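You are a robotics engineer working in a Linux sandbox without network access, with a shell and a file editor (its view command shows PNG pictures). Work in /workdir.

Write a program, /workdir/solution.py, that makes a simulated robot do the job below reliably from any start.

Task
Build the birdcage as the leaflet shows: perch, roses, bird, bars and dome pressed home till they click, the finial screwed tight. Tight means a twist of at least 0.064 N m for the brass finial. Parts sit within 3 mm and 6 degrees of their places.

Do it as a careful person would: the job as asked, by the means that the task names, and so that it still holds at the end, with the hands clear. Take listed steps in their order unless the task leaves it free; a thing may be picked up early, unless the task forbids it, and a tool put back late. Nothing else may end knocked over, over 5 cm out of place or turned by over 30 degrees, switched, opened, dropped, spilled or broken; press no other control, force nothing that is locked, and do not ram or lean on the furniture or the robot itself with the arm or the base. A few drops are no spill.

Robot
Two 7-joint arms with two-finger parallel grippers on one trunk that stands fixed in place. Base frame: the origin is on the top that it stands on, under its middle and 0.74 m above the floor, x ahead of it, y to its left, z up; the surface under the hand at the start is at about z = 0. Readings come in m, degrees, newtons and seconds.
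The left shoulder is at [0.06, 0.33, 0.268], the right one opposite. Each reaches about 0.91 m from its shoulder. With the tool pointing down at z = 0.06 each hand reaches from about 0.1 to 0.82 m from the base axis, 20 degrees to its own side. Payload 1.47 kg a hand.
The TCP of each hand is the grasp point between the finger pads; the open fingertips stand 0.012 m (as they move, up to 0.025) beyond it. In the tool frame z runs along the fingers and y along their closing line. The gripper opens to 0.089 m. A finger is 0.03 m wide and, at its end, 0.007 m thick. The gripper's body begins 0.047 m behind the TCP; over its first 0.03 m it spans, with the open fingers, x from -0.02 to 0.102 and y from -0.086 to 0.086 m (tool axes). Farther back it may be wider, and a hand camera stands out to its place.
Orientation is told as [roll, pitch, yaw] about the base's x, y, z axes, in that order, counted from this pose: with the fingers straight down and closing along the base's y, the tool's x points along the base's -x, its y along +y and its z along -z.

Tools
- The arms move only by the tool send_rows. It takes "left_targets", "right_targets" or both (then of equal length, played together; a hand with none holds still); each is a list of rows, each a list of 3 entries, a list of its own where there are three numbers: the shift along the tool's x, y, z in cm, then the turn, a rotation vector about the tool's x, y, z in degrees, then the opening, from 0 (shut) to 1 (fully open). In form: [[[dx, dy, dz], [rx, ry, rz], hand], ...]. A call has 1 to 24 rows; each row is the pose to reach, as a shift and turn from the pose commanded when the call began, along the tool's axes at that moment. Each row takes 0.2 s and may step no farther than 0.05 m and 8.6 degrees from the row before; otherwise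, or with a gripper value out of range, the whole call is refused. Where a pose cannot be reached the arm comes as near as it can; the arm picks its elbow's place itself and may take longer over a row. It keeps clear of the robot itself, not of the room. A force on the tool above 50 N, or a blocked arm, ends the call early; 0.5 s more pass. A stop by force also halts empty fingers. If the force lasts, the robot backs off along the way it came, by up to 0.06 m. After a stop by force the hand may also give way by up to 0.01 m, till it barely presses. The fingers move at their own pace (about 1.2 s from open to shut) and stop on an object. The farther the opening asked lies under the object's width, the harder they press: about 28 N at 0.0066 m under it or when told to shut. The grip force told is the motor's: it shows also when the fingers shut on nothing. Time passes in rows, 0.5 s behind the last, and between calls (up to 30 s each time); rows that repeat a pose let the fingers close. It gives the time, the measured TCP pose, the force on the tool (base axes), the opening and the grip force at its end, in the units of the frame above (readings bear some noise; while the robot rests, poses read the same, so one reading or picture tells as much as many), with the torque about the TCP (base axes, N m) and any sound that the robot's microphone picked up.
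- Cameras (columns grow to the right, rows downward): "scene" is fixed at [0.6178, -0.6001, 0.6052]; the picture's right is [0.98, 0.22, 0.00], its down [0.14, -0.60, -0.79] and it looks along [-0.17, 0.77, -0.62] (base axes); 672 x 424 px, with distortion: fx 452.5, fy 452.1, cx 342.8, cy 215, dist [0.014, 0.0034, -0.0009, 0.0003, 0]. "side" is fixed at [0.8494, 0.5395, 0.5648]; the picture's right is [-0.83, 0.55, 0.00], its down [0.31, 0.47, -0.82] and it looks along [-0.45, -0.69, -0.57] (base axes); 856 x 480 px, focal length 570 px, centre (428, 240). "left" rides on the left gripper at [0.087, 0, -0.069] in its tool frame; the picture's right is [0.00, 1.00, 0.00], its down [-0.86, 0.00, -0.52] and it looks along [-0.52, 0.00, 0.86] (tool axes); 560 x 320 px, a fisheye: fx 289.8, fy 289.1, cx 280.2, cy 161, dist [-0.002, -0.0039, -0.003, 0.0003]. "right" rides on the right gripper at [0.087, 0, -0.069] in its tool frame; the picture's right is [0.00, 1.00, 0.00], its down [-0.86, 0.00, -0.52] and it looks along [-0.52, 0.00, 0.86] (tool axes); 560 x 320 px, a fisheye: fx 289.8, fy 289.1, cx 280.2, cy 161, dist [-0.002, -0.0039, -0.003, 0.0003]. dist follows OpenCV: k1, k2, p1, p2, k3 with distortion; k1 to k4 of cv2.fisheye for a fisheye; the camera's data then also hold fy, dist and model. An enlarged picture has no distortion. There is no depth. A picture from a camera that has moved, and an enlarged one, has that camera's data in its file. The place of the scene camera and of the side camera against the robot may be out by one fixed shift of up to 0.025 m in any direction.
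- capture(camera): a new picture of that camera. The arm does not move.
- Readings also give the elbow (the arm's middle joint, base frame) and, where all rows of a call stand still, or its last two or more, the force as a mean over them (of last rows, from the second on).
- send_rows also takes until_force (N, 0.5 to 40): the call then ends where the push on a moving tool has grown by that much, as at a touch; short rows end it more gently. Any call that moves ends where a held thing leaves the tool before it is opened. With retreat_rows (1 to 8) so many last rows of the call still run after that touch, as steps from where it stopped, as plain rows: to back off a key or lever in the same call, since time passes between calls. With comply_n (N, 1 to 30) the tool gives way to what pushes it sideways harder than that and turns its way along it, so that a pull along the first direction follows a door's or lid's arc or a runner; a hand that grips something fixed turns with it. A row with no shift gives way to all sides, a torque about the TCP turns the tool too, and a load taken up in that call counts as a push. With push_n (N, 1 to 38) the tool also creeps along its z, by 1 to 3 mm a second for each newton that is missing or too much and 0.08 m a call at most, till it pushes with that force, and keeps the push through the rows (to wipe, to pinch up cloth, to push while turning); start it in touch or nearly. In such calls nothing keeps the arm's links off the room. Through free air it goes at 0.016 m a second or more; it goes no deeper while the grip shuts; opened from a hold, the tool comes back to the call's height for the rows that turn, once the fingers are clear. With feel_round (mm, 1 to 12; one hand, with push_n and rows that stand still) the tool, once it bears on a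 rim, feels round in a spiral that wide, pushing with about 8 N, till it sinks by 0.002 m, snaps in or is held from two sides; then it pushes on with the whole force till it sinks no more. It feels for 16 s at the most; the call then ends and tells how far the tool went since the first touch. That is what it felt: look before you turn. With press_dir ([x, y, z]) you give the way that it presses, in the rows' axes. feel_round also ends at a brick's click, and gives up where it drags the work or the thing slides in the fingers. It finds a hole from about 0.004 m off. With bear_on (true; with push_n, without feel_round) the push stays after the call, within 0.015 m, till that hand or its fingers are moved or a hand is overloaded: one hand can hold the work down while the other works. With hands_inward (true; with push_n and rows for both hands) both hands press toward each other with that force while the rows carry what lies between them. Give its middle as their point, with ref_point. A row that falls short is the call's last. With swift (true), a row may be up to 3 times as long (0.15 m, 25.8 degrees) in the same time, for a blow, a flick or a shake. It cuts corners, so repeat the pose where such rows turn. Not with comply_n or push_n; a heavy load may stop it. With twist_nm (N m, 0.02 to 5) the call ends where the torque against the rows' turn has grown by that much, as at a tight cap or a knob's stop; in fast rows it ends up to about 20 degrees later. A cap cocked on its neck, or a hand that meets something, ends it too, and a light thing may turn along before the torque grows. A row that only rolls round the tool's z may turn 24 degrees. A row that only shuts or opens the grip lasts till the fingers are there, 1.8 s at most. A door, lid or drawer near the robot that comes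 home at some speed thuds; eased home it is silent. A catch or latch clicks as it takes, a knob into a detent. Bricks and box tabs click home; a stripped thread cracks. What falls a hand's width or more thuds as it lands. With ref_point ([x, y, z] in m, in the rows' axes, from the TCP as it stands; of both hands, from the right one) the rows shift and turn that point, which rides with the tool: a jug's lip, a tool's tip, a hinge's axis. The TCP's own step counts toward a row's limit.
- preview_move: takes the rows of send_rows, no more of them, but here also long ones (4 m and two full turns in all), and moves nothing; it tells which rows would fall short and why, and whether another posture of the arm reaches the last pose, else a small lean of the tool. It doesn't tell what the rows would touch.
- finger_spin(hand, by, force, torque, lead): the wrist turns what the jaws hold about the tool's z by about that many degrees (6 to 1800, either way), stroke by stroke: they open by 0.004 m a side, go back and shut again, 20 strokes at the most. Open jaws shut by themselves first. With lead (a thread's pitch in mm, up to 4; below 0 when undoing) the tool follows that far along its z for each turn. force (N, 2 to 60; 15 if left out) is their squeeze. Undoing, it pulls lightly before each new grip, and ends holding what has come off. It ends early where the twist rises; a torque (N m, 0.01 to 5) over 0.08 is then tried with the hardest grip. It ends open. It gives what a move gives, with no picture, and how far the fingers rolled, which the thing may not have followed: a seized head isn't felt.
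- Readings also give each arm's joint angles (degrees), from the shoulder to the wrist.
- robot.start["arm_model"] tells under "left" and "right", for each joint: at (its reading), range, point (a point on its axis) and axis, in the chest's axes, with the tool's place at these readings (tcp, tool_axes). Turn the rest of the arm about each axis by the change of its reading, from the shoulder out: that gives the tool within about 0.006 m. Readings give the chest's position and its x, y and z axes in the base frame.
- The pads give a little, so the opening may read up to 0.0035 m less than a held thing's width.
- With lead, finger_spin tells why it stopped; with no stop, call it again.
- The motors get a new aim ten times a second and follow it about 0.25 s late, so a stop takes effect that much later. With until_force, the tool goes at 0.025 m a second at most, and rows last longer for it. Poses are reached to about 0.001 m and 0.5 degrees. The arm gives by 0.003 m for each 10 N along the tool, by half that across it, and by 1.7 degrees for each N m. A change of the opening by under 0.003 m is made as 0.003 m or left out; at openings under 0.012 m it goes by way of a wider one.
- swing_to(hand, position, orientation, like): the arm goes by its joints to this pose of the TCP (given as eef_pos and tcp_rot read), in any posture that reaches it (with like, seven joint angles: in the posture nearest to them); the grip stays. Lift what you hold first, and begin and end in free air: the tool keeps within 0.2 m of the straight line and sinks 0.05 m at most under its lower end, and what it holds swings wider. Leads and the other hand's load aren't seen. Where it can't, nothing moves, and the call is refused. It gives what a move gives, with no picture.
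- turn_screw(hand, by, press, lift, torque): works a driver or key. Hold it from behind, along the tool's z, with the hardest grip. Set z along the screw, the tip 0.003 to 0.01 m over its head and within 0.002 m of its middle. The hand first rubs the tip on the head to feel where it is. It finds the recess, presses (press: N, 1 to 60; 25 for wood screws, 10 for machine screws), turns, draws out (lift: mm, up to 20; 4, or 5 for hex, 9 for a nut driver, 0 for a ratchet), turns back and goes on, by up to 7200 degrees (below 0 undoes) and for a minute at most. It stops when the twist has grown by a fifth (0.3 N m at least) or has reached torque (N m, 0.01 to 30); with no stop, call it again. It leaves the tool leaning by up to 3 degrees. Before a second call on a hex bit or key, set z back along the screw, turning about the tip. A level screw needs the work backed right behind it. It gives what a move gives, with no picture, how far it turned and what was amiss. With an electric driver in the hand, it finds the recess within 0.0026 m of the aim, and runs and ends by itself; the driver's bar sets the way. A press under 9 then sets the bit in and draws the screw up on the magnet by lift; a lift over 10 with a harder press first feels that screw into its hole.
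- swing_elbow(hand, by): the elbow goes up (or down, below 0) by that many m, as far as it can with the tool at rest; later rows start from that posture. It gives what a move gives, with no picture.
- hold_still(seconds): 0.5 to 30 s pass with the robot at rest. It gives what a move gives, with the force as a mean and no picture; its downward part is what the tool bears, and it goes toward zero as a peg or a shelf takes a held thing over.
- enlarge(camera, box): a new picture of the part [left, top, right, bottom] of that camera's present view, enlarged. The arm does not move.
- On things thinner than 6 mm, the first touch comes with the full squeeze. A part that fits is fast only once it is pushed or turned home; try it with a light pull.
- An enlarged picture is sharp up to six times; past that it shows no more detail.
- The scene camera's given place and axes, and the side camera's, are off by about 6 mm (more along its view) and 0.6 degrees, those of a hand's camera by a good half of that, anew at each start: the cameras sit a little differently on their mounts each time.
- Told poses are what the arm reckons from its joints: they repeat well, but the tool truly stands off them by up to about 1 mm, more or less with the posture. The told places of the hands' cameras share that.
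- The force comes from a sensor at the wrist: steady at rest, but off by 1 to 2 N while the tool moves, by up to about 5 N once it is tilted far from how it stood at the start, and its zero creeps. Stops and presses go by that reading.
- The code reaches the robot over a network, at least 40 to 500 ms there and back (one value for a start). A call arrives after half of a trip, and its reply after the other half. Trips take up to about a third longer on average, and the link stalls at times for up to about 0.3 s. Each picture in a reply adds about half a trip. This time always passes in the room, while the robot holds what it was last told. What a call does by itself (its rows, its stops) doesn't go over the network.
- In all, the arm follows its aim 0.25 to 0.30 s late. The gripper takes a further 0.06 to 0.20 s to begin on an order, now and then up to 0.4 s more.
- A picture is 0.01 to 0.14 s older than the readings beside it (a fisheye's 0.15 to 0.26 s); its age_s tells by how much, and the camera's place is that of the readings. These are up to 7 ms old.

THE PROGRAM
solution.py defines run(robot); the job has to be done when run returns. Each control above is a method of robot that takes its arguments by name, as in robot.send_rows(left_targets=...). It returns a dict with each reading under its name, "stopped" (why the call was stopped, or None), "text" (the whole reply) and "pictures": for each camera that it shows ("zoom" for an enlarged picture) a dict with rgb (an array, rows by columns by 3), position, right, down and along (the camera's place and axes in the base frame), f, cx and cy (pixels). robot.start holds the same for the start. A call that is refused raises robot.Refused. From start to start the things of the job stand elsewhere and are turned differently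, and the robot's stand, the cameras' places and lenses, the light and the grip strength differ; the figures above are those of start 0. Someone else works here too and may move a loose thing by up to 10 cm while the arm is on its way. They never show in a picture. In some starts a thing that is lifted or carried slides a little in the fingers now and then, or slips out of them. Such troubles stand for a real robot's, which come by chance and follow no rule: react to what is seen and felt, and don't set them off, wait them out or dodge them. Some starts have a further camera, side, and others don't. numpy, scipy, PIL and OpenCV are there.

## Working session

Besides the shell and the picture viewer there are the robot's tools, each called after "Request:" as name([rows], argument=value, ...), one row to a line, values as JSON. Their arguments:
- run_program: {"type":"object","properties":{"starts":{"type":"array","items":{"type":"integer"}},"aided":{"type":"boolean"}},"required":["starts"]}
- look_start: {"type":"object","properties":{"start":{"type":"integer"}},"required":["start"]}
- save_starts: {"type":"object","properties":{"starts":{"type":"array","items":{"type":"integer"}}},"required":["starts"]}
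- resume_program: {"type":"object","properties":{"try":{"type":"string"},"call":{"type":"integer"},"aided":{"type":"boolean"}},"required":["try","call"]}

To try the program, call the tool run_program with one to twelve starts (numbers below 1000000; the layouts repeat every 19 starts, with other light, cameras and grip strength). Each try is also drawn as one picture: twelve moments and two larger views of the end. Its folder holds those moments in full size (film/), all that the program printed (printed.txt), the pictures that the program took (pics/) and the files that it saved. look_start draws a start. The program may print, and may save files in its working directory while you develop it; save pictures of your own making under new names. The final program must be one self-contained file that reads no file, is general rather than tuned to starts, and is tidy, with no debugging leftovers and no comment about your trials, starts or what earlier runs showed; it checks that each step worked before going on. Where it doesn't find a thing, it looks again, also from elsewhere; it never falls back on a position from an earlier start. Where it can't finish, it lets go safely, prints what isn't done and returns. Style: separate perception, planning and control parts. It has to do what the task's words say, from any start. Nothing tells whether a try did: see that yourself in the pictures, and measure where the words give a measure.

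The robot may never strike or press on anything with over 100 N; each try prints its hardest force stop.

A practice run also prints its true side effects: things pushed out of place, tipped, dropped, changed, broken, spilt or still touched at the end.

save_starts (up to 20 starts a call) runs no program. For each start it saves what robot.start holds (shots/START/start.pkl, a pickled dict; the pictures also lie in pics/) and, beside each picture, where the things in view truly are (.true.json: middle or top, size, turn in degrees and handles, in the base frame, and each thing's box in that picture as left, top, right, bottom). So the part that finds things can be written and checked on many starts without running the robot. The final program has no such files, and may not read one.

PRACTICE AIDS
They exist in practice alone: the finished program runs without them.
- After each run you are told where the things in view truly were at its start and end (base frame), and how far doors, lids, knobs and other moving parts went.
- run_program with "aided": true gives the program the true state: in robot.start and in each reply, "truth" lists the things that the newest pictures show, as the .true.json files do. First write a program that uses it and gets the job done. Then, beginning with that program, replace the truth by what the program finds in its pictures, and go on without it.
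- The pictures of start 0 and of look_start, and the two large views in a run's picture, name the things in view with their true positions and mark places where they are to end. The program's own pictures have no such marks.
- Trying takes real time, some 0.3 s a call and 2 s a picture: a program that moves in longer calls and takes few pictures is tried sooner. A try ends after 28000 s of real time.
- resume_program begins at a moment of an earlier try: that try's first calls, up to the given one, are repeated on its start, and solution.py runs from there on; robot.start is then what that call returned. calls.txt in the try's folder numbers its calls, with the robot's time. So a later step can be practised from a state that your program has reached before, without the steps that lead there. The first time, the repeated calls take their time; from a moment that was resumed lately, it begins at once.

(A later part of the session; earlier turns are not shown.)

```bash
cd /workdir; cat src/e_planning.py
```

```text
# ======================================================================================================
# Planning, part 1: the arms, the room they have, and the ways to hold each part
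# ======================================================================================================

NO_WAY = float('inf')
GOOD_ENOUGH = 0.25        # a search doesn't go on for a saving as small as this
ROUGH = 30                # the cost of having to move a part before it can be taken properly
STAND_OFF = 45 * MM       # a hand comes in straight along its fingers from this far
EASY_POSTURES = np.radians([(50, 0, -25, 100, 0, 75, 0), (80, 0, -55, 100, 0, 75, 0), (20, 0, 5, 100, 0, 75, 0)])
LINK_RADIUS = 0.05
REARMOST = -0.13          # the x behind which no link goes: the robot stands with its back to a wall


class Arm:
    """The kinematics of one arm; side is 1 for the left one and -1 for the right one."""

    def __init__(self, model, chest, side):
        self.side = side
        self.zero = np.radians(model['at'])
        self.low, self.high = np.radians(model['range']).T + np.radians([[6], [-6]])
        self.points, self.axes = carry(chest, model['point']), np.array(model['axis']) @ chest[:3, :3].T
        self.tool = chest @ pose(axes(model['tool_axes'][2], np.array(model['tool_axes'][0])), model['tcp'])
        self.shoulder = self.points[1]
        self.roll_sense = np.sign(self.axes[6] @ self.tool[:3, 2])

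    def forward(self, joints):
        """The tool's pose, and a point on each joint's axis and that axis."""
        rotation, shift, points, directions = np.eye(3), ORIGIN, np.zeros((7, 3)), np.zeros((7, 3))
        for index, turned in enumerate(joints - self.zero):
            points[index], directions[index] = rotation @ self.points[index] + shift, rotation @ self.axes[index]
            rotation = rotation @ cv2.Rodrigues(self.axes[index] * turned)[0]
            shift = points[index] - rotation @ self.points[index]
        return pose(rotation, shift) @ self.tool, points, directions

    def solve(self, tool, joints, wrap=False):
        """Joint angles near the given ones that reach this pose, or None; with wrap the wrist may roll right round."""
        for _ in range(40):
            reached, points, directions = self.forward(joints)
            error = twist_to(reached, tool) * (1, 1, 1, 0.3, 0.3, 0.3)
            size = np.linalg.norm(error)
            if size < 0.3 * MM:
                return joints if self.low[6] <= joints[6] <= self.high[6] else None
            slopes = np.vstack([np.cross(directions, reached[:3, 3] - points).T, 0.3 * directions.T])
            joints = joints + slopes.T @ np.linalg.solve(slopes @ slopes.T + 1e-4 * np.eye(6), error * min(1, 0.15 / size))
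            roll = (joints[6] + np.pi) % (2 * np.pi) - np.pi if wrap else joints[6]
            joints = np.r_[np.clip(joints, self.low, self.high)[:6], roll]
        return None

    def rolled_towards(self, tool, joints):
        """These joint angles, with the last one set to bring the tool's x axis nearest to that of the pose."""
        wanted = self.forward(joints)[0][:3, :3].T @ tool[:3, 0]
        return np.r_[joints[:6], joints[6] + self.roll_sense * np.radians(bearing(wanted))]

    def balls(self, joints):
        """The centres of balls that together make up the arm's links."""
        tool, points, directions = self.forward(joints)
        shoulder, wrist = points[1] - self.side * 0.085 * directions[1], points[5] + self.side * 0.045 * directions[5]
        corners = [shoulder, points[3], wrist, points[5], backed(tool, 0.2)[:3, 3]]
        return np.vstack([np.linspace(a, b, count) for a, b, count in zip(corners, corners[1:], (6, 6, 2, 3))])

    def strain(self, joints):
        room = np.minimum(joints - self.low, self.high - joints)
        return 0.3 * np.sum((joints - EASY_POSTURES[0]) ** 2 * (1, 1, 1, 1, 1, 1, 0.1)) + np.sum(np.maximum(0.3 - room, 0)) * 5


def box_gap(opening, points, most=0.03):
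    """The least distance, up to most, between the gripper and points that are told in the tool's frame."""
    points = np.column_stack([points[:, 0], np.abs(points[:, 1]), points[:, 2]])
    for low, high in np.delete(gripper_boxes(opening), np.s_[4:8], axis=0):
        near = points[(points[:, 2] > low[2] - most) & (points[:, 2] < high[2] + most) & (points[:, 1] < high[1] + most)]
        outside = np.maximum(np.maximum(low - near, near - high), 0)
        most = min(most, np.sqrt(np.einsum('ij,ij->i', outside, outside).min(initial=1)))
    return most


def crowding(gap, wanted=12 * MM):
    """The cost of passing this near to something."""
    return max(wanted / gap - 1, 0) if gap > wanted / 16 else NO_WAY


class Room:
    """What a hand has to keep clear of: the surfaces, the leaflet, the things and further points."""

    def __init__(self, scene, besides=(), further=()):
        self.scene = scene
        foot, low, high = scene.leaflet
        leaflet = block((0, low, 0), (0, high, LEAFLET_HEIGHT), 6 * MM)
        leaflet[:, 0] = foot - leaflet[:, 2] / LEAFLET_SLOPE
        clouds = [thing.cloud for thing in scene.things(*besides)]
        self.cloud = thinned(np.vstack([leaflet, *clouds, *further]), 2.5 * MM)
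        self.tree = cKDTree(self.cloud)

    def height(self, points):
        """How far the lowest of these points is above the table or the board."""
        return np.min(points[:, 2] - self.scene.surface(points[:, :2]))

    def floor_gap(self, tool, opening):
        return self.height(carry(tool, np.vstack(gripper_solids(opening))))

    def gripper_gap(self, tool, opening):
        local = carry(inverse(tool), self.cloud)
        return box_gap(opening, local[(local[:, 2] < 0.06) & (np.abs(local[:, 1]) < 0.12) & (np.abs(local[:, 0]) < 0.15)])

    def squeeze(self, tool, *openings):
        """The cost of the tightness in which a gripper comes in to a pose and works there with these openings."""
        if min(self.floor_gap(tool, opening) for opening in openings) < 1.2 * MM:
            return NO_WAY
        cost = crowding(self.gripper_gap(tool, max(openings)))
        for distance in (0.02, STAND_OFF) if cost < NO_WAY else ():
            cost = max(cost, crowding(self.gripper_gap(backed(tool, distance), max(openings))))
        return cost

    def gap(self, points, most=0.1):
        return min(self.tree.query(points, distance_upper_bound=most)[0].min(), most)

    def links_gap(self, arm, joints):
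        balls = arm.balls(joints)
        return min(self.gap(balls), self.height(balls), balls[:, 0].min() - REARMOST) - LINK_RADIUS

    def sight_cost(self, point, camera):
        """The cost of the things that stand in the way of looking at a point."""
        way = np.linspace(point, camera, 40)
        return 3 * max(0.0, 1 - self.gap(way[way[:, 2] > point[2] + 0.018]) / 0.012)


@dataclass(frozen=True, eq=False)
class Grasp:
    tool: np.ndarray      # the tool's pose in the frame of the part
    width: float
    cost: float
    fits: bool            # whether the part can be fitted when it is held so
    rough: bool = False   # whether it is only good for moving the part to a free spot


def pinches(point, approach, closing, width, overlaps, offsets=(0,), cost=0.0, fits=False):
    """Grasps with the fingertips so many mm past a point and the fingers' middle so many mm beside it.

    The first overlap and the first offset are the best ones. The camera may be on either side.
    """
    approach = unit(approach)
    across = unit(np.cross(closing, approach))
    for (i, overlap), (j, offset), side in itertools.product(enumerate(overlaps), enumerate(offsets), (1, -1)):
        centre = (np.array(point) + overlap * approach + offset * across) * MM - fingertips(width * MM) * approach
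        yield Grasp(pose(axes(approach, side * across), centre), width * MM, cost + 0.5 * i + 0.4 * j, fits)


def leaning(point, width, overlaps, offsets, leans, cost=0.0):
    """Grasps across a part's z axis from its +x side, leaning by these angles towards its top."""
    return [grasp for lean in leans
            for grasp in pinches(point, turn(Y, -lean) @ -X, Y, width, overlaps, offsets, cost + abs(lean) / 40)]


def rolled(grasps, angles):
    return [replace(grasp, tool=pose(turn(Z, angle)) @ grasp.tool) for grasp in grasps for angle in angles]


TAIL = turn(Y, -32)
GRASPS = {
    perch: [*pinches((0, 0, 37), -Z, Y, 14, (14,), (0, 6), fits=True),
            *leaning((0, 0, 1.4), 18, (6, 3.5), (-6, 0, -11, 6, 11), (0, 15, -15, 30, -30)),
            *leaning((0, 0, -5), 8, (6, 4), (-12,), (0,), cost=2)],
    rose: [*pinches((0, 0, 6), -Z, Y, 31.7, (4.3,), (0, 4, 7, 10), fits=True),
           *(grasp for lean, offsets in ((8, (0, 5, -5, 9)), (16, (5, 9)))
             for grasp in pinches((0, 0, 6), turn(Y, lean) @ -Z, Y, 31.7, (4.3,), offsets, lean / 8, True)),
           *pinches((0, 0, -6), Z, Y, 3.8, (5,), (0, 6, 11))],
    bird: [*pinches((3, 0, 14.5), -Z, Y, 22, (5.5,), (0, -6, 6), fits=True),
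           *rolled(leaning((0, 0, -5), 3.8, (7, 4), (-12.3,), (0,)), range(0, 360, 15)),
           *(grasp for side in (1, -1) for lean in (0, 20, -20) for grasp in pinches(
               (20, 0, 20) + 6 * TAIL[:, 0], TAIL @ turn(Z, lean) @ (side * Y), side * TAIL[:, 2], 4, (5,), (-12.5,), 3))],
    bar: [*pinches((0, 0, 96), -Z, Y, 12, (10,), fits=True),
          *leaning((0, 0, 48), 6, (3.5,), (0, -12, 12, -22), (0,))],
    ring: [*pinches((50.6, 0, 4.5), -Z, X, 19.8, (3.5,), fits=True)],
    dome: [*pinches((0, 0, 56), -Z, Y, 22, (5,), (0, 6), fits=True)],
    finial: [*pinches((0, 0, 7.5), -Z, Y, 24, (3.5,), fits=True),
             *leaning((0, 0, 7.5), 24, (4,), (0, 8, -8), range(-75, 76, 15))],
}


def rough_grasps(thing):
    """Pinches from all sides in which the pads meet a thing at points that lie about opposite each other."""
    height = thing.middle[2] - thing.cloud[:, 2].min()
    for yaw, lean in itertools.product(range(0, 360, 15), (0, 15, -15, 30, -30, 45, 60)):
        frame = pose(turn(Z, yaw) @ turn(Y, lean) @ FINGERS_DOWN, thing.middle)
        cloud, rise = carry(inverse(frame), thing.cloud), frame[2, 0]
        offsets = np.arange(cloud[:, 0].min() - 9 * MM, cloud[:, 0].max() + 12 * MM, 6 * MM)
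        for offset, clearance in itertools.product(offsets, (1.6 * MM, 6 * MM, 13 * MM)):
            tips = (height - clearance + offset * rise - 16 * MM * abs(rise)) / -frame[2, 2]
            pinched = cloud[(np.abs(cloud[:, 0] - offset) < 15 * MM) & (cloud[:, 2] < tips)]
            if len(pinched) < 10:
                continue
            low, high = pinched[:, 1].min(), pinched[:, 1].max()
            touches = np.array([pinched[np.abs(pinched[:, 1] - side) < 0.5 * MM].mean(0) for side in (low, high)])
            askew = np.linalg.norm((touches[1] - touches[0])[::2]) / (high - low + 4 * MM)
            inside = min(tips - touches[:, 2].max(), 15 * MM - np.abs(touches[:, 0] - offset).max())
            if high - low < 0.07 and askew < 0.4 and inside > 1.5 * MM:
                tool = frame @ pose(position=(offset, (low + high) / 2, tips - fingertips(high - low)))
                cost = ROUGH + 15 * askew + 15 * MM / inside + 100 * abs(touches[:, 0].mean())
                yield Grasp(inverse(thing.place) @ tool, round(high - low, 3), cost, False, True)


# ======================================================================================================
# Planning, part 2: choosing hands, grasps, places and routes
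# ======================================================================================================

@dataclass
class Pick:
    hand: 'Hand'
    grasp: Grasp
    tool: np.ndarray
    opening: float        # of the fingers while they come in


def cheapest(options, *further):
    """The least cost among (cost, option) pairs and its option, or None. Further costs are added as they are needed."""
    queue = [(cost, index, 0, option) for index, (cost, option) in enumerate(options) if cost < NO_WAY]
    heapq.heapify(queue)
    while queue:
        cost, index, done, option = heapq.heappop(queue)
        if done == len(further):
            return cost + done * GOOD_ENOUGH, option
        cost += further[done](option) - GOOD_ENOUGH
        if cost < NO_WAY:
            heapq.heappush(queue, (cost, index, done + 1, option))
    return NO_WAY, None


def tilt_cost(tool):
    return (angle_between(tool[:3, 2], -Z) / 30) ** 2


def camera_aimed(hand, point, distance, along, fingers):
    """The tool pose at which a hand's camera looks along a direction at a point, with the fingers to one side."""
    down = axes(along, fingers)[:, 0]
    return pose(axes(along, np.cross(down, along)), point - distance * unit(along)) @ inverse(hand.eye)


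@functools.lru_cache(maxsize=None)
def meeting_spots(side):
    """Costs and poses for a handover: z points from the giver to the taker, x halfway between their fingers."""
    return [(5 * height + (abs(yaw) + abs(lean)) / 60, pose(turn(Z, yaw) @ turn(Y, lean) @ axes(-side * Y, -Z), (0.46, 0, height)))
            for height, yaw, lean in itertools.product((0.1, 0.17, 0.28), (0, 30, -30), (0, -25))]


class Planner:
    def __init__(self, scene, hands):
        self.scene, self.hands = scene, hands
        self.in_vain = []     # the poses from which parts were to be taken and were not

    def other(self, hand):
        return self.hands[self.hands[0] is hand]

    def room_for(self, hand, besides=()):
        """The room that a hand has, with the other one where it now is."""
        other = self.other(hand)
        links = other.arm.balls(other.joints)[6:, None] + ellipsoid(ORIGIN, LINK_RADIUS, count=60)
        further = [links.reshape(-1, 3), carry(other.pose, np.vstack(gripper_solids(other.opening)))]
        if other.load:
            further.append(carry(other.pose, other.load.cloud))
        return Room(self.scene, besides, further)

    def posture(self, hand, tool, room):
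        """The cost of reaching a pose and the joint angles for it."""
        best = NO_WAY, None
        for easy in EASY_POSTURES:
            joints = hand.arm.solve(tool, hand.arm.rolled_towards(tool, easy), wrap=True)
            if joints is not None:
                cramp = crowding(room.links_gap(hand.arm, joints), 15 * MM)
                best = min(best, (hand.arm.strain(joints) + cramp, joints), key=lambda pair: pair[0])
                if cramp == 0:
                    break
        return best

    def stance(self, hand, tool, room, watched=None):
        """The cost of the posture in which a hand comes in to a pose, with a point in sight."""
        strain, joints = self.posture(hand, backed(tool, STAND_OFF), room)
        if joints is None or hand.arm.solve(tool, joints) is None:
            return NO_WAY
        return strain + (0 if watched is None else room.sight_cost(watched, (backed(tool, STAND_OFF) @ hand.eye)[:3, 3]))

    def viewpoint(self, hand, thing, unlike=None):
        """A pose from which a hand's camera sees a thing well, from another side than from the pose unlike."""
        room, point = Room(self.scene, [thing]), thing.middle
        options = [(2 * rise + (0 if unlike is None else 3 * max(0, heading(yaw) @ -unlike[:3, 0] - 0.2)),
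                    fingers_down((*point[:2], thing.cloud[:, 2].max() + rise), yaw))
                   for rise in (0.11, 0.16, 0.23) for yaw in range(0, 360, 30)]
        return cheapest(options, lambda tool: room.sight_cost(point, (tool @ hand.eye)[:3, 3]),
                        lambda tool: crowding(room.gripper_gap(tool, hand.opening), 0.03),
                        lambda tool: self.posture(hand, tool, room)[0])[1]

    def seating(self, hand, kind, grip, goal, width):
        """The cost of fitting a part that has the pose grip in a hand, and the tool's pose for it."""
        room, tools = Room(self.scene, [plinth]), [place @ inverse(grip) for place in kind.alike(goal)]
        clearance = carry(tools[0], np.vstack(gripper_solids(width)))[:, 2].min() - PLINTH_TOP
        return cheapest([(tilt_cost(tool) + crowding(clearance + 3 * MM, 6 * MM), tool) for tool in tools],
                        lambda tool: room.squeeze(tool, width + 6 * MM), lambda tool: self.stance(hand, tool, room, goal[:3, 3]))

    def picking(self, thing, sequel):
        """The least cost of picking a thing up and going on from there, and the Pick for it."""
        best = self.best_pick(thing, thing.kind.alike(thing.place), GRASPS[thing.kind], sequel)
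        if best[0] > ROUGH + 15:
            return min(best, self.best_pick(thing, [thing.place], rough_grasps(thing), lambda *_: 0), key=lambda pair: pair[0])
        return best

    def best_pick(self, thing, places, grasps, sequel):
        room, options = Room(self.scene, [thing]), []
        for place, grasp in itertools.product(places, grasps):
            tool = place @ grasp.tool
            if tool[2, 2] < -0.3:
                cost = grasp.cost + tilt_cost(tool) + 8 * tool[2, 1] ** 2 + (0 if grasp.fits else 12)
                cost += 4 * sum(np.linalg.norm(twist_to(tried, tool) / spread(10, 25)) < 1 for tried in self.in_vain)
                options += [(cost + extra + max(0, -8 * hand.arm.side * tool[1, 3]),
                             Pick(hand, grasp, tool, round(grasp.width + 2 * slack * MM, 4)))
                            for hand in self.hands for slack, extra in ((6, 0), (4, 0.5), (2.5, 1.5))]
        return cheapest(options, lambda pick: room.squeeze(pick.tool, pick.grasp.width, pick.opening),
                        lambda pick: self.stance(pick.hand, pick.tool, room, thing.middle),
                        lambda pick: sequel(pick.hand, pick.grasp))

    def sequel(self, kind, goal):
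        """A function that tells the cost of getting a part to its goal once a hand holds it by a grasp."""
        @functools.lru_cache(maxsize=None)
        def cost_of(hand, grasp):
            grip = inverse(grasp.tool)
            if grasp.fits:
                return self.seating(hand, kind, grip, goal, grasp.width)[0]
            cost = self.handover(hand, kind, grip, grasp.width)[0] / 3
            return cost if cost < NO_WAY else 20 + self.setting_down(hand, kind, grip, grasp.width)[0]

        return cost_of

    def choosing(self, kind, sequel):
        """Of the loose things of a kind, the one that is easiest to take, and the Pick for it if there is one."""
        picks = [(*self.picking(thing, sequel), thing) for thing in self.scene.of_kind(kind)]
        _, pick, thing = min(picks, key=lambda option: min(option[0], 99) - 5 * option[2].score, default=(NO_WAY, None, None))
        return thing, pick

    def still_good(self, pick, tool, thing):
        """Whether a Pick can be made with the tool at this pose in place of the planned one."""
        return (np.linalg.norm(twist_to(pick.tool, tool) / spread(8, 16)) < 1
                and Room(self.scene, [thing]).squeeze(tool, pick.grasp.width, pick.opening) < NO_WAY)

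    def sighting(self, hand, tool):
        """Two poses from which a hand's camera sees the cage from different sides, the last being the given one."""
        room = Room(self.scene)
        pivot = pose(position=carry(tool, hand.load.place[:3, 3]))
        options = [(abs(abs(roll) - 90) / 30 + 30 * lift, shifted(pivot, lift * Z) @ pose(turn(Z, roll)) @ inverse(pivot) @ tool)
                   for roll in (90, -90, 60, -60, 120, -120) for lift in (0, 0.03, 0.07)]
        _, other = cheapest(options, lambda post: crowding(self.gap_at(hand, post, room), 0.02) + self.posture(hand, post, room)[0])
        return [other, tool]

    def handover(self, giver, kind, grip, opening):
        """The cost of handing a part over, and the giver's pose for it and the other hand's Pick."""
        taker, room, options = self.other(giver), Room(self.scene), []
        giver_cloud = np.vstack(gripper_solids(opening))
        for place, grasp in itertools.product(kind.alike(grip, 45), [grasp for grasp in GRASPS[kind] if grasp.fits]):
            local, spread_to = place @ grasp.tool, round(grasp.width + 12 * MM, 4)
            cramp = crowding(box_gap(spread_to, carry(inverse(local), giver_cloud), 6 * MM), 6 * MM)
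            if cramp < NO_WAY:
                meeting = inverse(pose(axes(Z - local[:3, 2], Z + local[:3, 2] + X / 100), place[:3, 3]))
                for cost, spot in meeting_spots(giver.arm.side):
                    options.append((grasp.cost + cramp + cost, (spot @ meeting, Pick(taker, grasp, spot @ meeting @ local, spread_to))))
        return cheapest(options, lambda option: crowding(room.gap(carry(option[0] @ grip, kind.shape.cloud)), 0.03),
                        lambda option: room.squeeze(option[0], opening + 12 * MM) + room.squeeze(option[1].tool, option[1].opening),
                        lambda option: self.stance(giver, option[0], room) + self.stance(taker, option[1].tool, room))

    def free_spots(self, room, count=6):
        """The places on the board that lie farthest from everything."""
        spots = cells_of(TABLE)[::5, ::5].reshape(-1, 2)
        spots = spots[(self.scene.beyond_board(spots) < -0.04) & (np.abs(spots[:, 1]) < 0.3)]
        free = room.tree.query(np.insert(spots, 2, 0.03, axis=1))[0] + 0.1 * spots[:, 0]
        for _ in range(count):
            spot = spots[np.argmax(free)]
            free[np.linalg.norm(spots - spot, axis=1) < 0.08] = 0
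            yield np.r_[spot, BOARD_HEIGHT]

    def setting_down(self, hand, kind, grip, opening, besides=()):
        """The cost of setting a part down in a free spot, as nearly upright as may be, and its pose there."""
        room, options = Room(self.scene, besides), []
        for spot, (up, lift) in itertools.product(self.free_spots(room), kind.rests):
            rest = resting(kind, up, 0)
            for place in kind.alike(rest) if lift == 0 else ():
                for yaw in range(0, 360, 30) if (place @ inverse(grip))[2, 2] < -0.3 and abs(up[2]) < 1 else (0,):
                    there = pose(turn(Z, yaw), spot) @ place
                    options.append((angle_between(up, Z) / 5 + tilt_cost(there @ inverse(grip)), there))
        return cheapest(options, lambda place: room.squeeze(place @ inverse(grip), opening, opening + 8 * MM),
                        lambda place: self.stance(hand, place @ inverse(grip), room))

    def lowering(self, hand):
        """A pose over a free spot from which a hand can go straight down till its load touches."""
        room = Room(self.scene)
        options = [(rank + abs(yaw - 130) / 100, fingers_down(spot + 0.2 * Z, yaw * hand.arm.side))
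                   for rank, spot in enumerate(self.free_spots(room)) for yaw in range(-50, 310, 30)]
        return cheapest(options, lambda tool: room.squeeze(shifted(tool, -0.17 * Z), hand.opening + 10 * MM),
                        lambda tool: self.posture(hand, tool, room)[0] + self.stance(hand, shifted(tool, -0.17 * Z), room))[1]

    def tamping(self, hand, thing):
        """The pose at which a hand's shut fingers bear on the top of a fitted thing."""
        over = fingers_down((thing.kind.shape.cloud[:, 2].max() + fingertips(0)) * Z, 0)
        return self.seating(hand, thing.kind, inverse(over), thing.place, 0)[1]

    def gauging(self, hand):
        """Three poses in which a hand shows the foot of its load to the other one's camera, and that hand's pose."""
        room, watcher, side = Room(self.scene), self.other(hand), hand.arm.side
        foot = carry(hand.load.place, -hand.load.kind.peg / 2 * Z)
        options = []
        for x, y, height, yaw in itertools.product((0.47, 0.52, 0.42), (0, 0.08, -0.08), (0.09, 0.15, 0.24, 0.3), (0, 20, -20)):
            point, lean = np.array([x, y, height]), turn(Z, yaw) @ turn(X, -25 * side)
            shown = [pose(lean @ turn(Z, side * roll) @ FINGERS_DOWN, point) @ pose(position=-foot[2] * Z) for roll in (40, 140, 240)]
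            options.append((4 * height + 3 * abs(y) + abs(yaw) / 60,
                            (point, shown, camera_aimed(watcher, point, 0.2, lean @ (side * Y), Z))))

        def view_cost(option):
            point, along = option[0], (option[2] @ watcher.eye)[:3, 2]
            behind = np.linspace(point - 0.2 * along, point + along * (point[2] - BOARD_HEIGHT) / -along[2], 50)
            return min(crowding(room.gap(behind), 0.025), 2) + crowding(room.gap(point[None]), 0.04)

        def poses(option):
            return [(watcher, option[2])] + [(hand, tool) for tool in option[1]]

        return cheapest(options, view_cost,
                        lambda option: sum(crowding(room.gripper_gap(tool, who.opening), 0.025) for who, tool in poses(option)),
                        lambda option: sum(self.posture(who, tool, room)[0] for who, tool in poses(option)) / 2)[1]

    def gap_at(self, hand, tool, room):
        """The least gap round a hand and its load at a pose."""
        gaps = [room.gripper_gap(tool, hand.opening), room.floor_gap(tool, hand.opening)]
        if hand.load:
            cloud = carry(tool, hand.load.cloud)
            gaps += [room.gap(cloud, 0.03), room.height(cloud)]
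        return min(gaps)

    def passable(self, hand, start, end, room):
        """Whether the arm, the gripper and the load keep clear of everything on a swing between two postures.

        The tool may go as even turns of the joints take it, in a straight line, or anywhere between the two.
        """
        count = int(np.abs((end - start) * (3, 3, 3, 3, 2, 2, 1)).max() / 0.1) + 2
        first, last = (hand.arm.forward(joints)[0][:3, 3] for joints in (start, end))
        for joints, straight in zip(np.linspace(start, end, count), np.linspace(first, last, count)):
            tool = hand.arm.forward(joints)[0]
            aside = straight - tool[:3, 3]
            shifts = np.linspace(ORIGIN, aside, int(np.linalg.norm(aside) / 0.02 + 1.8))
            margin = 15 * MM + 0.1 * min(np.linalg.norm(straight - first), np.linalg.norm(straight - last), 0.1)
            if room.links_gap(hand.arm, joints) < MM or any(self.gap_at(hand, shifted(tool, shift), room) < margin
                                                            for shift in shifts):
                return False
        return True

    def lifts(self, hand, tool, room):
        """The heights above a pose to and from which a hand can go straight."""
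        least = min(self.gap_at(hand, tool, room), 8 * MM) - MM
        free = itertools.takewhile(lambda lift: self.gap_at(hand, shifted(tool, lift * Z), room) > least,
                                   np.arange(17) * 15 * MM)
        return list(free)[::3]

    def routes(self, hand, tool):
        """Ways to a pose, shortest first: a pose straight above the hand, one above the aim, and a posture for that."""
        room, here = self.room_for(hand), hand.aim
        starts = {rise: hand.arm.solve(shifted(here, rise * Z), hand.joints) for rise in self.lifts(hand, here, room)}
        ends = {drop: self.posture(hand, shifted(tool, drop * Z), room)[1] for drop in self.lifts(hand, tool, room)}
        for rise, drop in sorted(itertools.product(starts, ends), key=sum):
            start, end = starts[rise], ends[drop]
            if start is not None and end is not None and self.passable(hand, start, end, room):
                yield shifted(here, rise * Z), shifted(tool, drop * Z), end
```

```bash
cd /workdir; cat src/f_control.py
```

```text
# ======================================================================================================
# Control: moving, feeling and looking with one hand
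# ======================================================================================================

NOMINAL_EYE = pose(axes((-0.517, 0, 0.856), Y), (0.087, 0, -0.068))


class Mishap(Exception):
    """A step didn't work out."""


class Loss(Mishap):
    """A part has left the fingers."""


class BadGrip(Mishap):
    """A part is of no use the way it sits in the fingers."""


class Link:
    """The robot, its latest readings and what it has heard."""

    def __init__(self, robot):
        self.robot, self.readings, self.clicked = robot, robot.start, False

    def call(self, name, **arguments):
        try:
            reply = getattr(self.robot, name)(**arguments)
        except self.robot.Refused as refusal:
            raise Mishap(f'{name} was refused: {refusal}') from refusal
        if 'left_eef_pos' in reply:
            self.readings = reply
        self.clicked |= any(line.startswith('heard') and ('snap' in line or 'click' in line)
                            for line in reply['text'].splitlines())
        return reply


class Hand:
    def __init__(self, link, name):
        self.link, self.name = link, name
        start = link.robot.start
        chest = pose(np.array(start['chest axes']).T, start['chest position'])
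        self.arm = Arm(start['arm_model'][name], chest, 1 if name == 'left' else -1)
        self.aim = self.pose          # the pose last commanded, which the rows count from
        self.asked = self.opening     # the opening last commanded
        self.eye = NOMINAL_EYE        # the camera's pose in the tool's frame
        self.calibrated = False
        self.lens = self.cast = None
        self.load = None              # the thing in the fingers, with its place told in the tool's frame
        self.held_by = None           # the grasp that holds it
        self.idle_force, self.idle_torque = np.zeros(3), 0.0

    def reading(self, name):
        return self.link.readings[f'{self.name}_{name}']

    @property
    def pose(self):
        turned = Rotation.from_euler('xyz', self.reading('tcp_rot'), degrees=True).as_matrix()
        return pose(turned @ FINGERS_DOWN, self.reading('eef_pos'))

    @property
    def joints(self):
        return np.radians(self.reading('joint angles'))

    @property
    def opening(self):
        return round(max(self.reading('grip_width'), 0), 3)

    @property
    def push(self):
        """The force on the tool beyond that in free air."""
        return self.reading('ft_force') - self.idle_force

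    def holds(self):
        return self.reading('grip_width') > self.asked + 1.2 * MM

    def check_load(self):
        if self.load and not self.holds():
            lost, self.load = self.load, None
            raise Loss(f'the {lost.kind.name} slipped out of the fingers')

    def send(self, poses, **options):
        rows = []
        for target in poses:
            twist = twist_to(np.eye(4), inverse(self.aim) @ target)
            rows.append([(100 * twist[:3]).tolist(), np.degrees(twist[3:]).tolist(), min(float(self.asked / FULL_OPENING), 1)])
        return self.link.call('send_rows', **{f'{self.name}_targets': rows}, **options)

    def move(self, target, step=0.025, rest=0, **stop):
        """Goes straight to a pose. With a stop (until_force or twist_nm) it tells whether that ended the move."""
        twist = twist_to(self.aim, target)
        if np.abs(twist).max() < 1e-6 and not rest:
            return False
        count = int(max(np.linalg.norm(twist[:3]) / step, np.degrees(np.linalg.norm(twist[3:])) / 6)) + 1
        poses = [between(self.aim, target, (index + 1) / count) for index in range(count)] + [target] * rest
        for first in range(0, len(poses), 24):
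            rows = poses[first:first + 24]
            stopped = self.send(rows, **stop)['stopped']
            if stopped:
                way = rows[-1][:3, 3] - self.aim[:3, 3]
                share = (self.pose[:3, 3] - self.aim[:3, 3]) @ way / (way @ way + 1e-12)
                self.aim = between(self.aim, rows[-1], share) if 'until_force' in stop else self.pose
                self.check_load()
                if not stop:
                    raise Mishap(f'the {self.name} hand was stopped: {stopped}')
                return True
            self.aim = rows[-1]
        self.check_load()
        return False

    def shift(self, shift, **options):
        return self.move(shifted(self.aim, shift), **options)

    def swing(self, tool, joints):
        """Goes to a pose by the joints, and tells whether the robot took the order."""
        if np.abs(twist_to(self.aim, tool)).max() < 1e-6:
            return True
        angles = Rotation.from_matrix(tool[:3, :3] @ FINGERS_DOWN).as_euler('xyz', degrees=True)
        try:
            stopped = self.link.call('swing_to', hand=self.name, position=tool[:3, 3].tolist(),
                                     orientation=angles.tolist(), like=np.degrees(joints).tolist())['stopped']
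        except Mishap as refusal:
            note('refused', refusal)
            return False
        self.aim = self.pose if stopped else tool
        self.check_load()
        if stopped:
            raise Mishap(f'the {self.name} arm was stopped: {stopped}')
        return True

    def tare(self):
        self.idle_force, self.idle_torque = np.array(self.reading('ft_force')), self.reading('ft_torque')[2]

    def grip(self, opening):
        self.asked = float(np.clip(opening, 0, FULL_OPENING))
        self.send([self.aim])

    def grip_lightly(self, first):
        """Closes to an opening and then, in steps that the gripper can make, to some 4.6 mm under what it meets."""
        asked = first
        while asked > first - 14 * MM:
            self.grip(asked)
            note('grasp', asked, self.reading('grip_width'), self.reading('gripper_force'), self.push)
            asked = min(asked - 3.05 * MM, self.reading('grip_width') - 4.6 * MM)
            if self.reading('grip_width') - asked > 5.5 * MM:
                break

    def grasp(self, kind, grasp, tool):
        """Makes a grasp that was planned with the tool at this pose; a light one on a rose's paper petals."""
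        opening = self.asked
        if kind is rose and grasp.width > 6 * MM:
            self.grip_lightly(grasp.width + (2 if grasp.rough else -2) * MM)
        else:
            self.grip(0)
            note('grasp', 0, self.reading('grip_width'), self.reading('gripper_force'), self.push)
        if not self.holds() or not grasp.rough and abs(self.opening - grasp.width) > max(3.5 * MM, 0.18 * grasp.width):
            self.grip(opening)
            raise Mishap(f'the fingers did not close on the {kind.name}')
        planned = inverse(self.pose) @ tool
        centred = shifted(planned, -carry(planned, fingertips(grasp.width) * Z)[1] * Y)
        self.load, self.held_by = Thing(kind, centred @ inverse(grasp.tool)), grasp

    def let_go(self, slack):
        self.load = None
        self.grip(self.opening + 2 * slack)

    def leave(self, slack, distance=STAND_OFF):
        """Lets go and backs off along the fingers."""
        self.let_go(slack)
        self.move(backed(self.aim, distance), step=0.01)

    def press(self, most_force, lowest):
        """Pushes straight down, step by step, till a click, a force or a height."""
        line = self.pose
        inward = unit((self.arm.shoulder - line[:3, 3]) * (1, 1, 0))
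        for _ in range(45):
            if self.link.clicked or self.push[2] > most_force or self.pose[2, 3] < lowest:
                break
            # Under load the arm yields away from its shoulder; each step makes up for that.
            step = 0.6 * twist_to(self.pose, line)
            step[:3] += 0.15 * MM * self.push + 0.5 * MM * inward * (self.push[2] > 2)
            step[2] = -MM
            self.move(twisted(self.aim, step, self.aim[:3, 3]), rest=1)
            note('press', self.push, twist_to(line, self.pose) * np.r_[[1000] * 3, [57.3] * 3])
        self.relax()

    def relax(self):
        self.move(self.pose, step=2 * MM)

    def roll(self, angle, axis, **stop):
        """Turns the tool clockwise, seen from above, about an upright axis. Tells whether a stop ended that."""
        count = int(abs(angle) / 100) + 1
        return any(self.move(twisted(self.aim, np.r_[ORIGIN, -np.radians(angle / count) * Z], axis), **stop) for _ in range(count))

    def tighten(self, axis, torque):
        """Turns in small steps, and tells whether two of them running met this torque."""
        met = 0
        for _ in range(30):
            self.roll(2.5, axis)
            met = met + 1 if self.reading('ft_torque')[2] - self.idle_torque > torque else 0
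            note('tighten', str(self.reading('ft_torque')), self.push, self.pose[:3, 3])
            if met == 2:
                break
        return met == 2

    def view(self, reply):
        data = next(iter(reply['pictures'].values()))
        if self.cast is None:
            self.cast = board_hue(data['rgb'], USUAL_BOARD_HUE)
        picture = Picture(data, board_hue(data['rgb'], self.cast))
        view = View(picture, self.pose @ self.eye, np.zeros(picture.size[::-1], np.uint8))
        return view.behind(gripper_solids(self.opening)[:8], self.pose, (0.5 if self.calibrated else 6) * MM)

    def look(self):
        """The whole picture of this hand's camera, taken once the arms are at rest."""
        self.link.call('hold_still', seconds=0.5)
        view = self.view(self.link.call('capture', camera=self.name))
        self.lens = view.picture
        return view

    def enlarge(self, centre, half):
        half = np.clip(half, self.lens.size[0] / 12, self.lens.size[1] / 2 - 1)
        centre = np.clip(centre, half, self.lens.size - half)
        return self.view(self.link.call('enlarge', camera=self.name, box=np.r_[centre - half, centre + half].tolist()))

    def look_at(self, point, size):
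        """An enlarged picture of what lies round a point, taken once the arms are at rest."""
        self.link.call('hold_still', seconds=0.5)
        local = carry(inverse(self.pose @ self.eye), point)
        return self.enlarge(self.lens.project(local[None])[0], self.lens.focal[0] * size / 2 / np.linalg.norm(local))
```

```bash
cd /workdir; cat src/g_job.py; cat dev/e3.py
```

```text
# ======================================================================================================
# The job
# ======================================================================================================

STEPS = [(kind, pose(turn(Z, 90 if kind is bird else 0), np.array(seat) * MM)) for kind, seats in (
    (perch, [ORIGIN]), (rose, ROSE_HOLES), (bird, [41 * Z]), (bar, BAR_HOLES), (ring, [100 * Z]), (dome, [109 * Z]),
    (finial, [171 * Z])) for seat in seats]
PECKS = [ORIGIN] * 2 + [radius * MM * heading(angle) for radius in (0.6, 1.3) for angle in (0, 180, 60, 240, 120, 300)]
OUTLOOKS = (0.43, 0), (0.46, -0.05), (0.38, 0.04)      # the x and the sideways shift of one survey after another
ATTEMPTS = 9
TOUCH = 3.0               # N
HOVER = 25 * MM
STROKE = 270              # degrees of the wrist's roll for one grip on the finial
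PITCH = 1 * MM
TIGHT = 0.12              # N m; well above the 0.064 asked for, as the torque reads up to 0.02 off


class Builder:
    def __init__(self, robot):
        self.link = Link(robot)
        self.hands = [Hand(self.link, name) for name in ('left', 'right')]
        self.scene = Scene()
        self.plan = Planner(self.scene, self.hands)
        self.outlooks = itertools.cycle(OUTLOOKS)

    def holder(self):
        return next((hand for hand in self.hands if hand.load), None)

    # Getting about

    def travel(self, hand, tool):
        if tool is None:
            raise Mishap(f'the {hand.name} hand has no room')
        for above, beyond, joints in itertools.islice(self.plan.routes(hand, tool), 4):
            note('route', hand.name, above[:3, 3], beyond[:3, 3], tool[:3, 3], np.degrees(joints).round())
            hand.move(above)
            if hand.swing(beyond, joints):
                hand.move(tool)
                return
        raise Mishap(f'the {hand.name} hand has no way to its aim')

    def park(self, hand):
        side = hand.arm.side
        rest = fingers_down((0.42, self.scene.board[0][1, 3] + 0.42 * side, 0.3), 120 * side)
        if np.linalg.norm(hand.pose[:3, 3] - rest[:3, 3]) > 0.03:
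            self.travel(hand, rest)

    def work_with(self, hand, tool):
        self.park(self.plan.other(hand))
        self.travel(hand, tool)

    # Looking

    def scan(self):
        """For each hand, wide and enlarged views of its half of the table from straight above."""
        views, (x, aside) = {hand: [] for hand in self.hands}, next(self.outlooks)
        for hand, y in itertools.product(self.hands, np.add((0.4, 0.22, 0.07), aside)):
            if not hand.load and hand.asked < FULL_OPENING:
                hand.grip(FULL_OPENING)
            self.work_with(hand, camera_aimed(hand, np.array([x, hand.arm.side * y, 0]), 0.37, -Z, hand.arm.side * Y))
            views[hand].append(hand.look())
            views[hand] += [hand.enlarge(hand.lens.size * (column, 0.45), hand.lens.size[0] / 6) for column in (0.37, 0.63)]
        return views

    def calibrate(self, hand):
        """Finds how a hand's camera sits on it, from three views of the plinth between which only the wrist rolls."""
        centre, views = np.r_[self.scene.plinth.place[:2, 3], PLINTH_TOP], []
        self.work_with(hand, fingers_down(centre + 0.22 * Z, 40 * hand.arm.side))
        hand.shift(-0.078 * Z)
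        for yaw in (40, 140, 240):
            self.travel(hand, fingers_down(centre + 0.142 * Z, yaw * hand.arm.side))
            views.append(hand.look_at(centre, 0.14))
        hand.shift(0.078 * Z)
        result = fit(HOLES, pose(axes(Z, self.scene.plinth.place[:3, 0]), centre), views,
                     spread((5, 5, 0.05), (0.2, 0.2, 3)), 12 * MM, camera_leeway=spread(4, 0.5))
        views = [replace(view, camera=view.camera @ result.camera_error) for view in views]
        self.scene.plinth.place = self.scene.cage_turned(result.place, views, 45)
        note('calibrate', hand.name, result.score, result.place[:3, 3], twist_to(np.eye(4), result.camera_error) / spread(1, 1),
             views=views, shape=HOLES, place=self.scene.plinth.place)
        if result.score < 0.7:
            raise Mishap('the plinth is not where it was seen')
        hand.eye, hand.calibrated = hand.eye @ result.camera_error, True
        return result.camera_error

    def survey(self):
        views = self.scan()
        everything = sum(views.values(), [])
        self.scene.read_fixtures(everything)
        if not self.scene.read_plinth(everything):
            raise Mishap('the plinth is not to be seen')
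        for hand in reversed(self.hands):
            if not hand.calibrated:
                error = self.calibrate(hand)
                for view in views[hand]:
                    view.camera = view.camera @ error
        self.scene.read_fixtures(everything)
        placed = [thing.kind for thing in self.scene.built + [hand.load for hand in self.hands if hand.load]]
        self.scene.read_things(everything, {kind: kind.count - placed.count(kind) for kind, _ in STEPS})
        self.scene.known = True
        note('survey', scene=self.scene, views=everything)

    def inspect(self, hand, thing, views):
        """Adds the hand's view of a loose thing to the views, and sets the thing's place by them."""
        views.append(hand.look_at(thing.middle, 2 * thing.kind.shape.radius + 0.035))
        self.scene.known = self.scene.refit(thing, views) if len(views) > 1 else self.scene.find_again(thing, views[0])
        note('inspect', thing.kind.name, self.scene.known, thing.score, thing.middle, thing.place[:3, 2],
             views=views, shape=thing.kind.shape, place=thing.place)
        if not self.scene.known:
            raise Mishap(f'the {thing.kind.name} is not where it was seen')

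    def gauge(self, hand):
        """Measures how the load sits in the fingers, from three sides with the other hand's camera."""
        load, watcher, views = hand.load, self.plan.other(hand), []
        if load.kind in (ring, dome):
            views = [hand.look_at(carry(hand.pose, load.middle), 0.15).relative_to(hand.pose)]
            result = fit(load.kind.shape, load.place, views, spread(3, 4), 6 * MM)
        else:
            self.park(watcher)
            watcher.grip(FULL_OPENING)
            point, shown, watching = self.plan.gauging(hand)
            self.work_with(hand, shown[0])
            self.travel(watcher, watching)
            for tool in shown:
                self.travel(hand, tool)
                view = watcher.look_at(carry(hand.pose, load.middle), 2 * load.kind.shape.radius + 0.02)
                views.append(view.behind(gripper_solids(hand.opening), hand.pose).relative_to(hand.pose))
            result = fit_held(load, views)
        note('gauge', load.kind.name, result.score, twist_to(load.place, result.place) / spread(1, 1),
             twist_to(np.eye(4), result.camera_error) / spread(1, 1),
             views=views, shape=load.kind.shape, place=result.place, error=result.camera_error)
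        if result.score < 0.4:
            raise BadGrip(f'the {load.kind.name} is not to be made out in the fingers')
        load.place = result.place

    def sight(self, hand, tool):
        """Looks at the cage from two sides above a pose of the tool, and tells that pose anew by what it sees."""
        before, views, load, host = self.scene.plinth.place, [], hand.load, HOSTS[hand.load.kind]
        for post in self.plan.sighting(hand, shifted(tool, (load.kind.peg + HOVER) * Z)):
            self.work_with(hand, post)
            view = hand.look_at(carry(before, host.middle), 0.15)
            views.append(view.behind(load.kind.shape.solids, hand.pose @ load.place))
        self.scene.known = self.scene.refit_cage(views, host)
        if not self.scene.known:
            raise Mishap('the cage is not where it was seen')
        return self.scene.plinth.place @ inverse(before) @ tool

    # Taking parts

    def reach(self, hand, tool):
        """Comes in along the fingers, stopping at a touch."""
        hand.move(backed(tool, (tool[:3, 3] - hand.aim[:3, 3]) @ tool[:3, 2]))
        if hand.move(backed(tool, 6 * MM), step=4 * MM, until_force=5) or hand.move(tool, step=1.5 * MM, until_force=4):
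            short = (tool[:3, 3] - hand.pose[:3, 3]) @ tool[:3, 2]
            note('reach touched', short / MM, hand.push)
            if short > 2.5 * MM:
                raise Mishap(f'the {hand.name} hand met something on its way in')
            hand.move(backed(tool, short + MM))

    def pick_up(self, kind, goal):
        sequel = self.plan.sequel(kind, goal)
        thing, pick = self.plan.choosing(kind, sequel)
        if thing is None:
            self.scene.known = False
            raise Mishap(f'no {kind.name} is to be seen')
        hand, views = pick.hand if pick else self.hands[int(thing.middle[1] < 0)], []
        hand.grip(FULL_OPENING)
        for _ in range(1 if pick and kind is not rose else 2):
            self.work_with(hand, self.plan.viewpoint(hand, thing, unlike=pick.tool if pick and not views else hand.pose))
            self.inspect(hand, thing, views)
        for _ in range(3):
            pick, planned = self.plan.picking(thing, sequel)[1], thing.place
            if pick is None:
                break
            hand = pick.hand
            note('pick', hand.name, pick.grasp.rough or GRASPS[kind].index(pick.grasp), pick.grasp.fits, pick.tool[:3, 3], pick.tool[:3, 2], pick.opening)
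            hand.grip(pick.opening)
            self.work_with(hand, backed(pick.tool, STAND_OFF))
            self.inspect(hand, thing, views)
            tool = thing.place @ inverse(planned) @ pick.tool
            if self.plan.still_good(pick, tool, thing):
                self.plan.in_vain.append(tool)
                self.reach(hand, tool)
                hand.grasp(kind, pick.grasp, tool)
                self.plan.in_vain.clear()
                self.scene.loose.remove(thing)
                hand.move(backed(hand.aim, STAND_OFF), step=0.01)
                return hand
        thing.score = 0
        raise Mishap(f'there is no room to take the {kind.name}')

    def hand_over(self, giver, tool, pick):
        taker, kind = pick.hand, giver.load.kind
        taker.grip(pick.opening)
        self.work_with(giver, tool)
        self.travel(taker, backed(pick.tool, STAND_OFF))
        planned, views = giver.load.place, []
        for hand, other in ((giver, taker), (taker, giver)):
            view = hand.look_at(carry(giver.pose, giver.load.middle), 2 * kind.shape.radius + 0.025)
            views.append(view.behind(gripper_solids(other.opening), other.pose).relative_to(giver.pose))
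        result = fit_rose([planned], views) if kind is rose else fit(kind.shape, planned, views, spread(3, 8), 8 * MM)
        note('handover', result.score, twist_to(planned, result.place) / spread(1, 1), views=views, shape=kind.shape,
             place=result.place)
        if result.score < 0.3:
            raise BadGrip(f'the {kind.name} is not to be made out in the fingers')
        tool = giver.pose @ result.place @ inverse(giver.pose @ planned) @ pick.tool
        self.reach(taker, tool)
        taker.grasp(kind, pick.grasp, tool)
        giver.leave(5 * MM, STAND_OFF + 0.02)
        return taker

    def set_down(self, hand, place):
        thing, tool = Thing(hand.load.kind, place), place @ inverse(hand.load.place)
        self.work_with(hand, shifted(tool, 0.03 * Z))
        hand.move(shifted(tool, -3 * MM * Z), step=1.5 * MM, until_force=TOUCH)
        hand.leave(4 * MM)
        self.scene.loose.append(thing)

    def take(self, kind, goal):
        """Tells the hand that ends up holding a part of this kind in a way in which it can be fitted."""
        for _ in range(4):
            hand = self.holder() or self.pick_up(kind, goal)
            if not hand.held_by.fits and not hand.held_by.rough:
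                _, meeting = self.plan.handover(hand, kind, hand.load.place, hand.opening)
                hand = self.hand_over(hand, *meeting) if meeting else hand
            if hand.held_by.fits:
                return hand
            _, place = self.plan.setting_down(hand, kind, hand.load.place, hand.opening)
            if place is None:
                raise BadGrip(f'the {kind.name} cannot be set down the way it is held')
            self.set_down(hand, place)
        raise Mishap(f'the {kind.name} cannot be turned upright')

    # Fitting parts

    def enter(self, hand, tool):
        """Lowers the load half way into its seat, trying the spots round about if it lands on the rim."""
        peg = hand.load.kind.peg
        foot = carry(hand.load.place, -peg * Z)
        for peck in PECKS:
            hand.move(shifted(tool, peck + (peg + 3 * MM) * Z), step=8 * MM, rest=1)
            hand.tare()
            hand.move(shifted(tool, peck + (peg - 6.5 * MM) * Z), step=MM, until_force=7)
            depth = peg + tool[2, 3] - hand.pose[2, 3]
            note('peck', peck / MM, depth / MM, hand.push, (carry(hand.pose, foot) - carry(tool, foot)) / MM)
            if depth > hand.load.kind.entry:
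                return
            hand.shift(4 * MM * Z)
        hand.shift(HOVER * Z)
        raise Mishap(f'the {hand.load.kind.name} did not find its seat')

    def snap(self, hand, tool, thing):
        """Presses the load home as this thing and lets go of it; the ring just comes to lie on the bars."""
        kind, self.link.clicked = thing.kind, False
        self.enter(hand, tool)
        with contextlib.suppress(Loss):
            hand.press(kind.force, tool[2, 3] - 5 * MM)
        note('pressed', self.link.clicked, (hand.pose[:3, 3] - tool[:3, 3]) / MM)
        home = hand.pose[2, 3] < tool[2, 3] + 2.5 * MM if kind is ring else self.link.clicked
        if hand.load and not home and kind is not rose:
            hand.move(shifted(tool, (kind.peg + HOVER) * Z), step=3 * MM)
            raise BadGrip(f'the {kind.name} did not go home')
        hand.leave(3 * MM)
        if not home:
            self.tamp(hand, thing)

    def tamp(self, hand, thing):
        """Presses a thing that stands in its seat home with the shut fingers."""
        known, self.scene.known, tool = self.scene.known, False, self.plan.tamping(hand, thing)
        if tool is not None:
            hand.grip(0)
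            self.travel(hand, shifted(tool, STAND_OFF * Z))
            hand.move(shifted(tool, (thing.kind.peg + 3 * MM) * Z), rest=1)
            hand.tare()
            hand.move(tool, step=MM, until_force=TOUCH)
            hand.press(thing.kind.force, tool[2, 3] - 4 * MM)
            note('tamped', self.link.clicked, (hand.pose[:3, 3] - tool[:3, 3]) / MM)
            hand.shift(STAND_OFF * Z, step=0.01)
        if not self.link.clicked:
            raise Mishap(f'the {thing.kind.name} did not go home')
        self.scene.known = known

    def screw(self, hand, tool):
        """Screws the finial down stroke by stroke and tightens it, bearing on it so that the cage doesn't turn along."""
        axis, grasp = carry(tool, hand.load.place[:3, 3]), hand.held_by
        hand.move(shifted(tool, (finial.peg + HOVER) * Z))
        hand.roll(-STROKE / 2 - hand.arm.roll_sense * np.degrees(hand.joints[6]), axis)
        self.enter(hand, shifted(hand.aim, -(finial.peg + HOVER) * Z))
        start, seated = pose(hand.aim[:3, :3], hand.pose[:3, 3]), False
        axis = carry(start, hand.load.place[:3, 3])
        for stroke in range(1, 13):
            hand.move(shifted(start, (hand.pose[2, 3] - start[2, 3] - 5 * MM) * Z), step=2 * MM)
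            if seated and hand.tighten(axis, TIGHT):
                hand.relax()
                hand.leave(3 * MM)
                return
            seated = hand.roll(STROKE - turned_from(start, hand.aim), axis, twist_nm=0.07)
            note('stroke', stroke, seated, hand.push, (hand.pose[:3, 3] - tool[:3, 3]) / MM, np.degrees(hand.joints[6]))
            hand.relax()
            hand.let_go(4 * MM)
            hand.roll(-turned_from(start, hand.aim), axis)
            height = max(start[2, 3] - stroke * STROKE / 360 * PITCH, tool[2, 3]) + MM
            hand.move(shifted(start, (height - start[2, 3]) * Z))
            hand.tare()
            hand.grasp(finial, grasp, hand.aim)
        hand.leave(3 * MM)
        raise Mishap('the finial did not get tight')

    def fit_part(self, kind, seat):
        hand = self.take(kind, self.scene.plinth.place @ seat)
        self.gauge(hand)
        _, tool = self.plan.seating(hand, kind, hand.load.place, self.scene.plinth.place @ seat, hand.opening)
        if tool is None:
            raise BadGrip(f'there is no room to fit the {kind.name}')
        tool = self.sight(hand, tool)
        note('ready', builder=self)
        if kind is finial:
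            self.screw(hand, tool)
        else:
            self.snap(hand, tool, Thing(kind, self.scene.plinth.place @ seat))
        self.scene.built.append(Thing(kind, seat))

    # The job as a whole

    def draw_back(self):
        for hand in self.hands:
            if self.plan.gap_at(hand, hand.pose, self.plan.room_for(hand)) < 0.02:
                hand.aim = hand.pose
                hand.move(backed(hand.pose, STAND_OFF), step=5 * MM, until_force=8)

    def put_down(self, hand):
        """Lowers the load over a free spot, whichever way it sits in the fingers, and lets go of it there."""
        self.scene.known = False
        self.work_with(hand, self.plan.lowering(hand))
        hand.shift((BOARD_HEIGHT + fingertips(hand.opening) + 2 * MM - hand.aim[2, 3]) * Z, step=4 * MM, until_force=TOUCH)
        hand.leave(5 * MM, 0.12)

    def attempt(self, action, *arguments):
        """Tells whether an action worked, and prints what went wrong if it didn't."""
        try:
            action(*arguments)
        except Mishap as mishap:
            print(f'{mishap}.'.capitalize())
            self.scene.known &= not isinstance(mishap, Loss)
            if action != self.draw_back:
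                self.attempt(self.draw_back)
            if isinstance(mishap, BadGrip):
                self.attempt(self.put_down, self.holder())
            return False
        return True

    def next_step(self):
        note('step', len(self.scene.built), builder=self)
        if not self.scene.known:
            self.survey()
            note('step', len(self.scene.built), 'surveyed', builder=self)
        self.fit_part(*STEPS[len(self.scene.built)])

    def build(self):
        failures = 0
        while len(self.scene.built) < len(STEPS) and failures < ATTEMPTS:
            failures = 0 if self.attempt(self.next_step) else failures + 1
            self.scene.known &= failures == 0 or failures % 2 == 1
        if self.holder():
            self.attempt(self.put_down, self.holder())
        for hand in self.hands:
            self.attempt(self.park, hand)
        left = [kind.name for kind, _ in STEPS[len(self.scene.built):]]
        print(f'Not fitted: {", ".join(left)}.' if left else 'The birdcage is built.')


def run(robot):
    Builder(robot).build()
# random drops for testing the recovery
DROP = dict(perch=0.6, rose=0.8, bird=1.0, bar=0.0, ring=0.0, dome=0.0, finial=0.0)
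def experiment(b):
    rng = np.random.default_rng(int(abs(_D['start']['left_eef_pos'][0]) * 1e6 + abs(_D['start']['right_eef_pos'][1]) * 1e7))
    plan, swing = {}, Hand.swing
    def dropping(hand, tool, joints):
        done = swing(hand, tool, joints)
        if hand.load and done:
            step, name = len(b.scene.built), hand.load.kind.name
            if step not in plan:
                plan[step] = int(rng.integers(0, 2 if name in ('ring', 'dome') else 6)) if rng.random() < DROP[name] else -1
            plan[step] -= 1
            if plan[step] == -1:
                note('DROP', name, carry(hand.pose, hand.load.middle), hand.pose[:3, 2])
                hand.leave(6 * MM, 0)
                raise Loss(f'the {name} was dropped on purpose')
        return done
    Hand.swing = dropping
    b.build()
```

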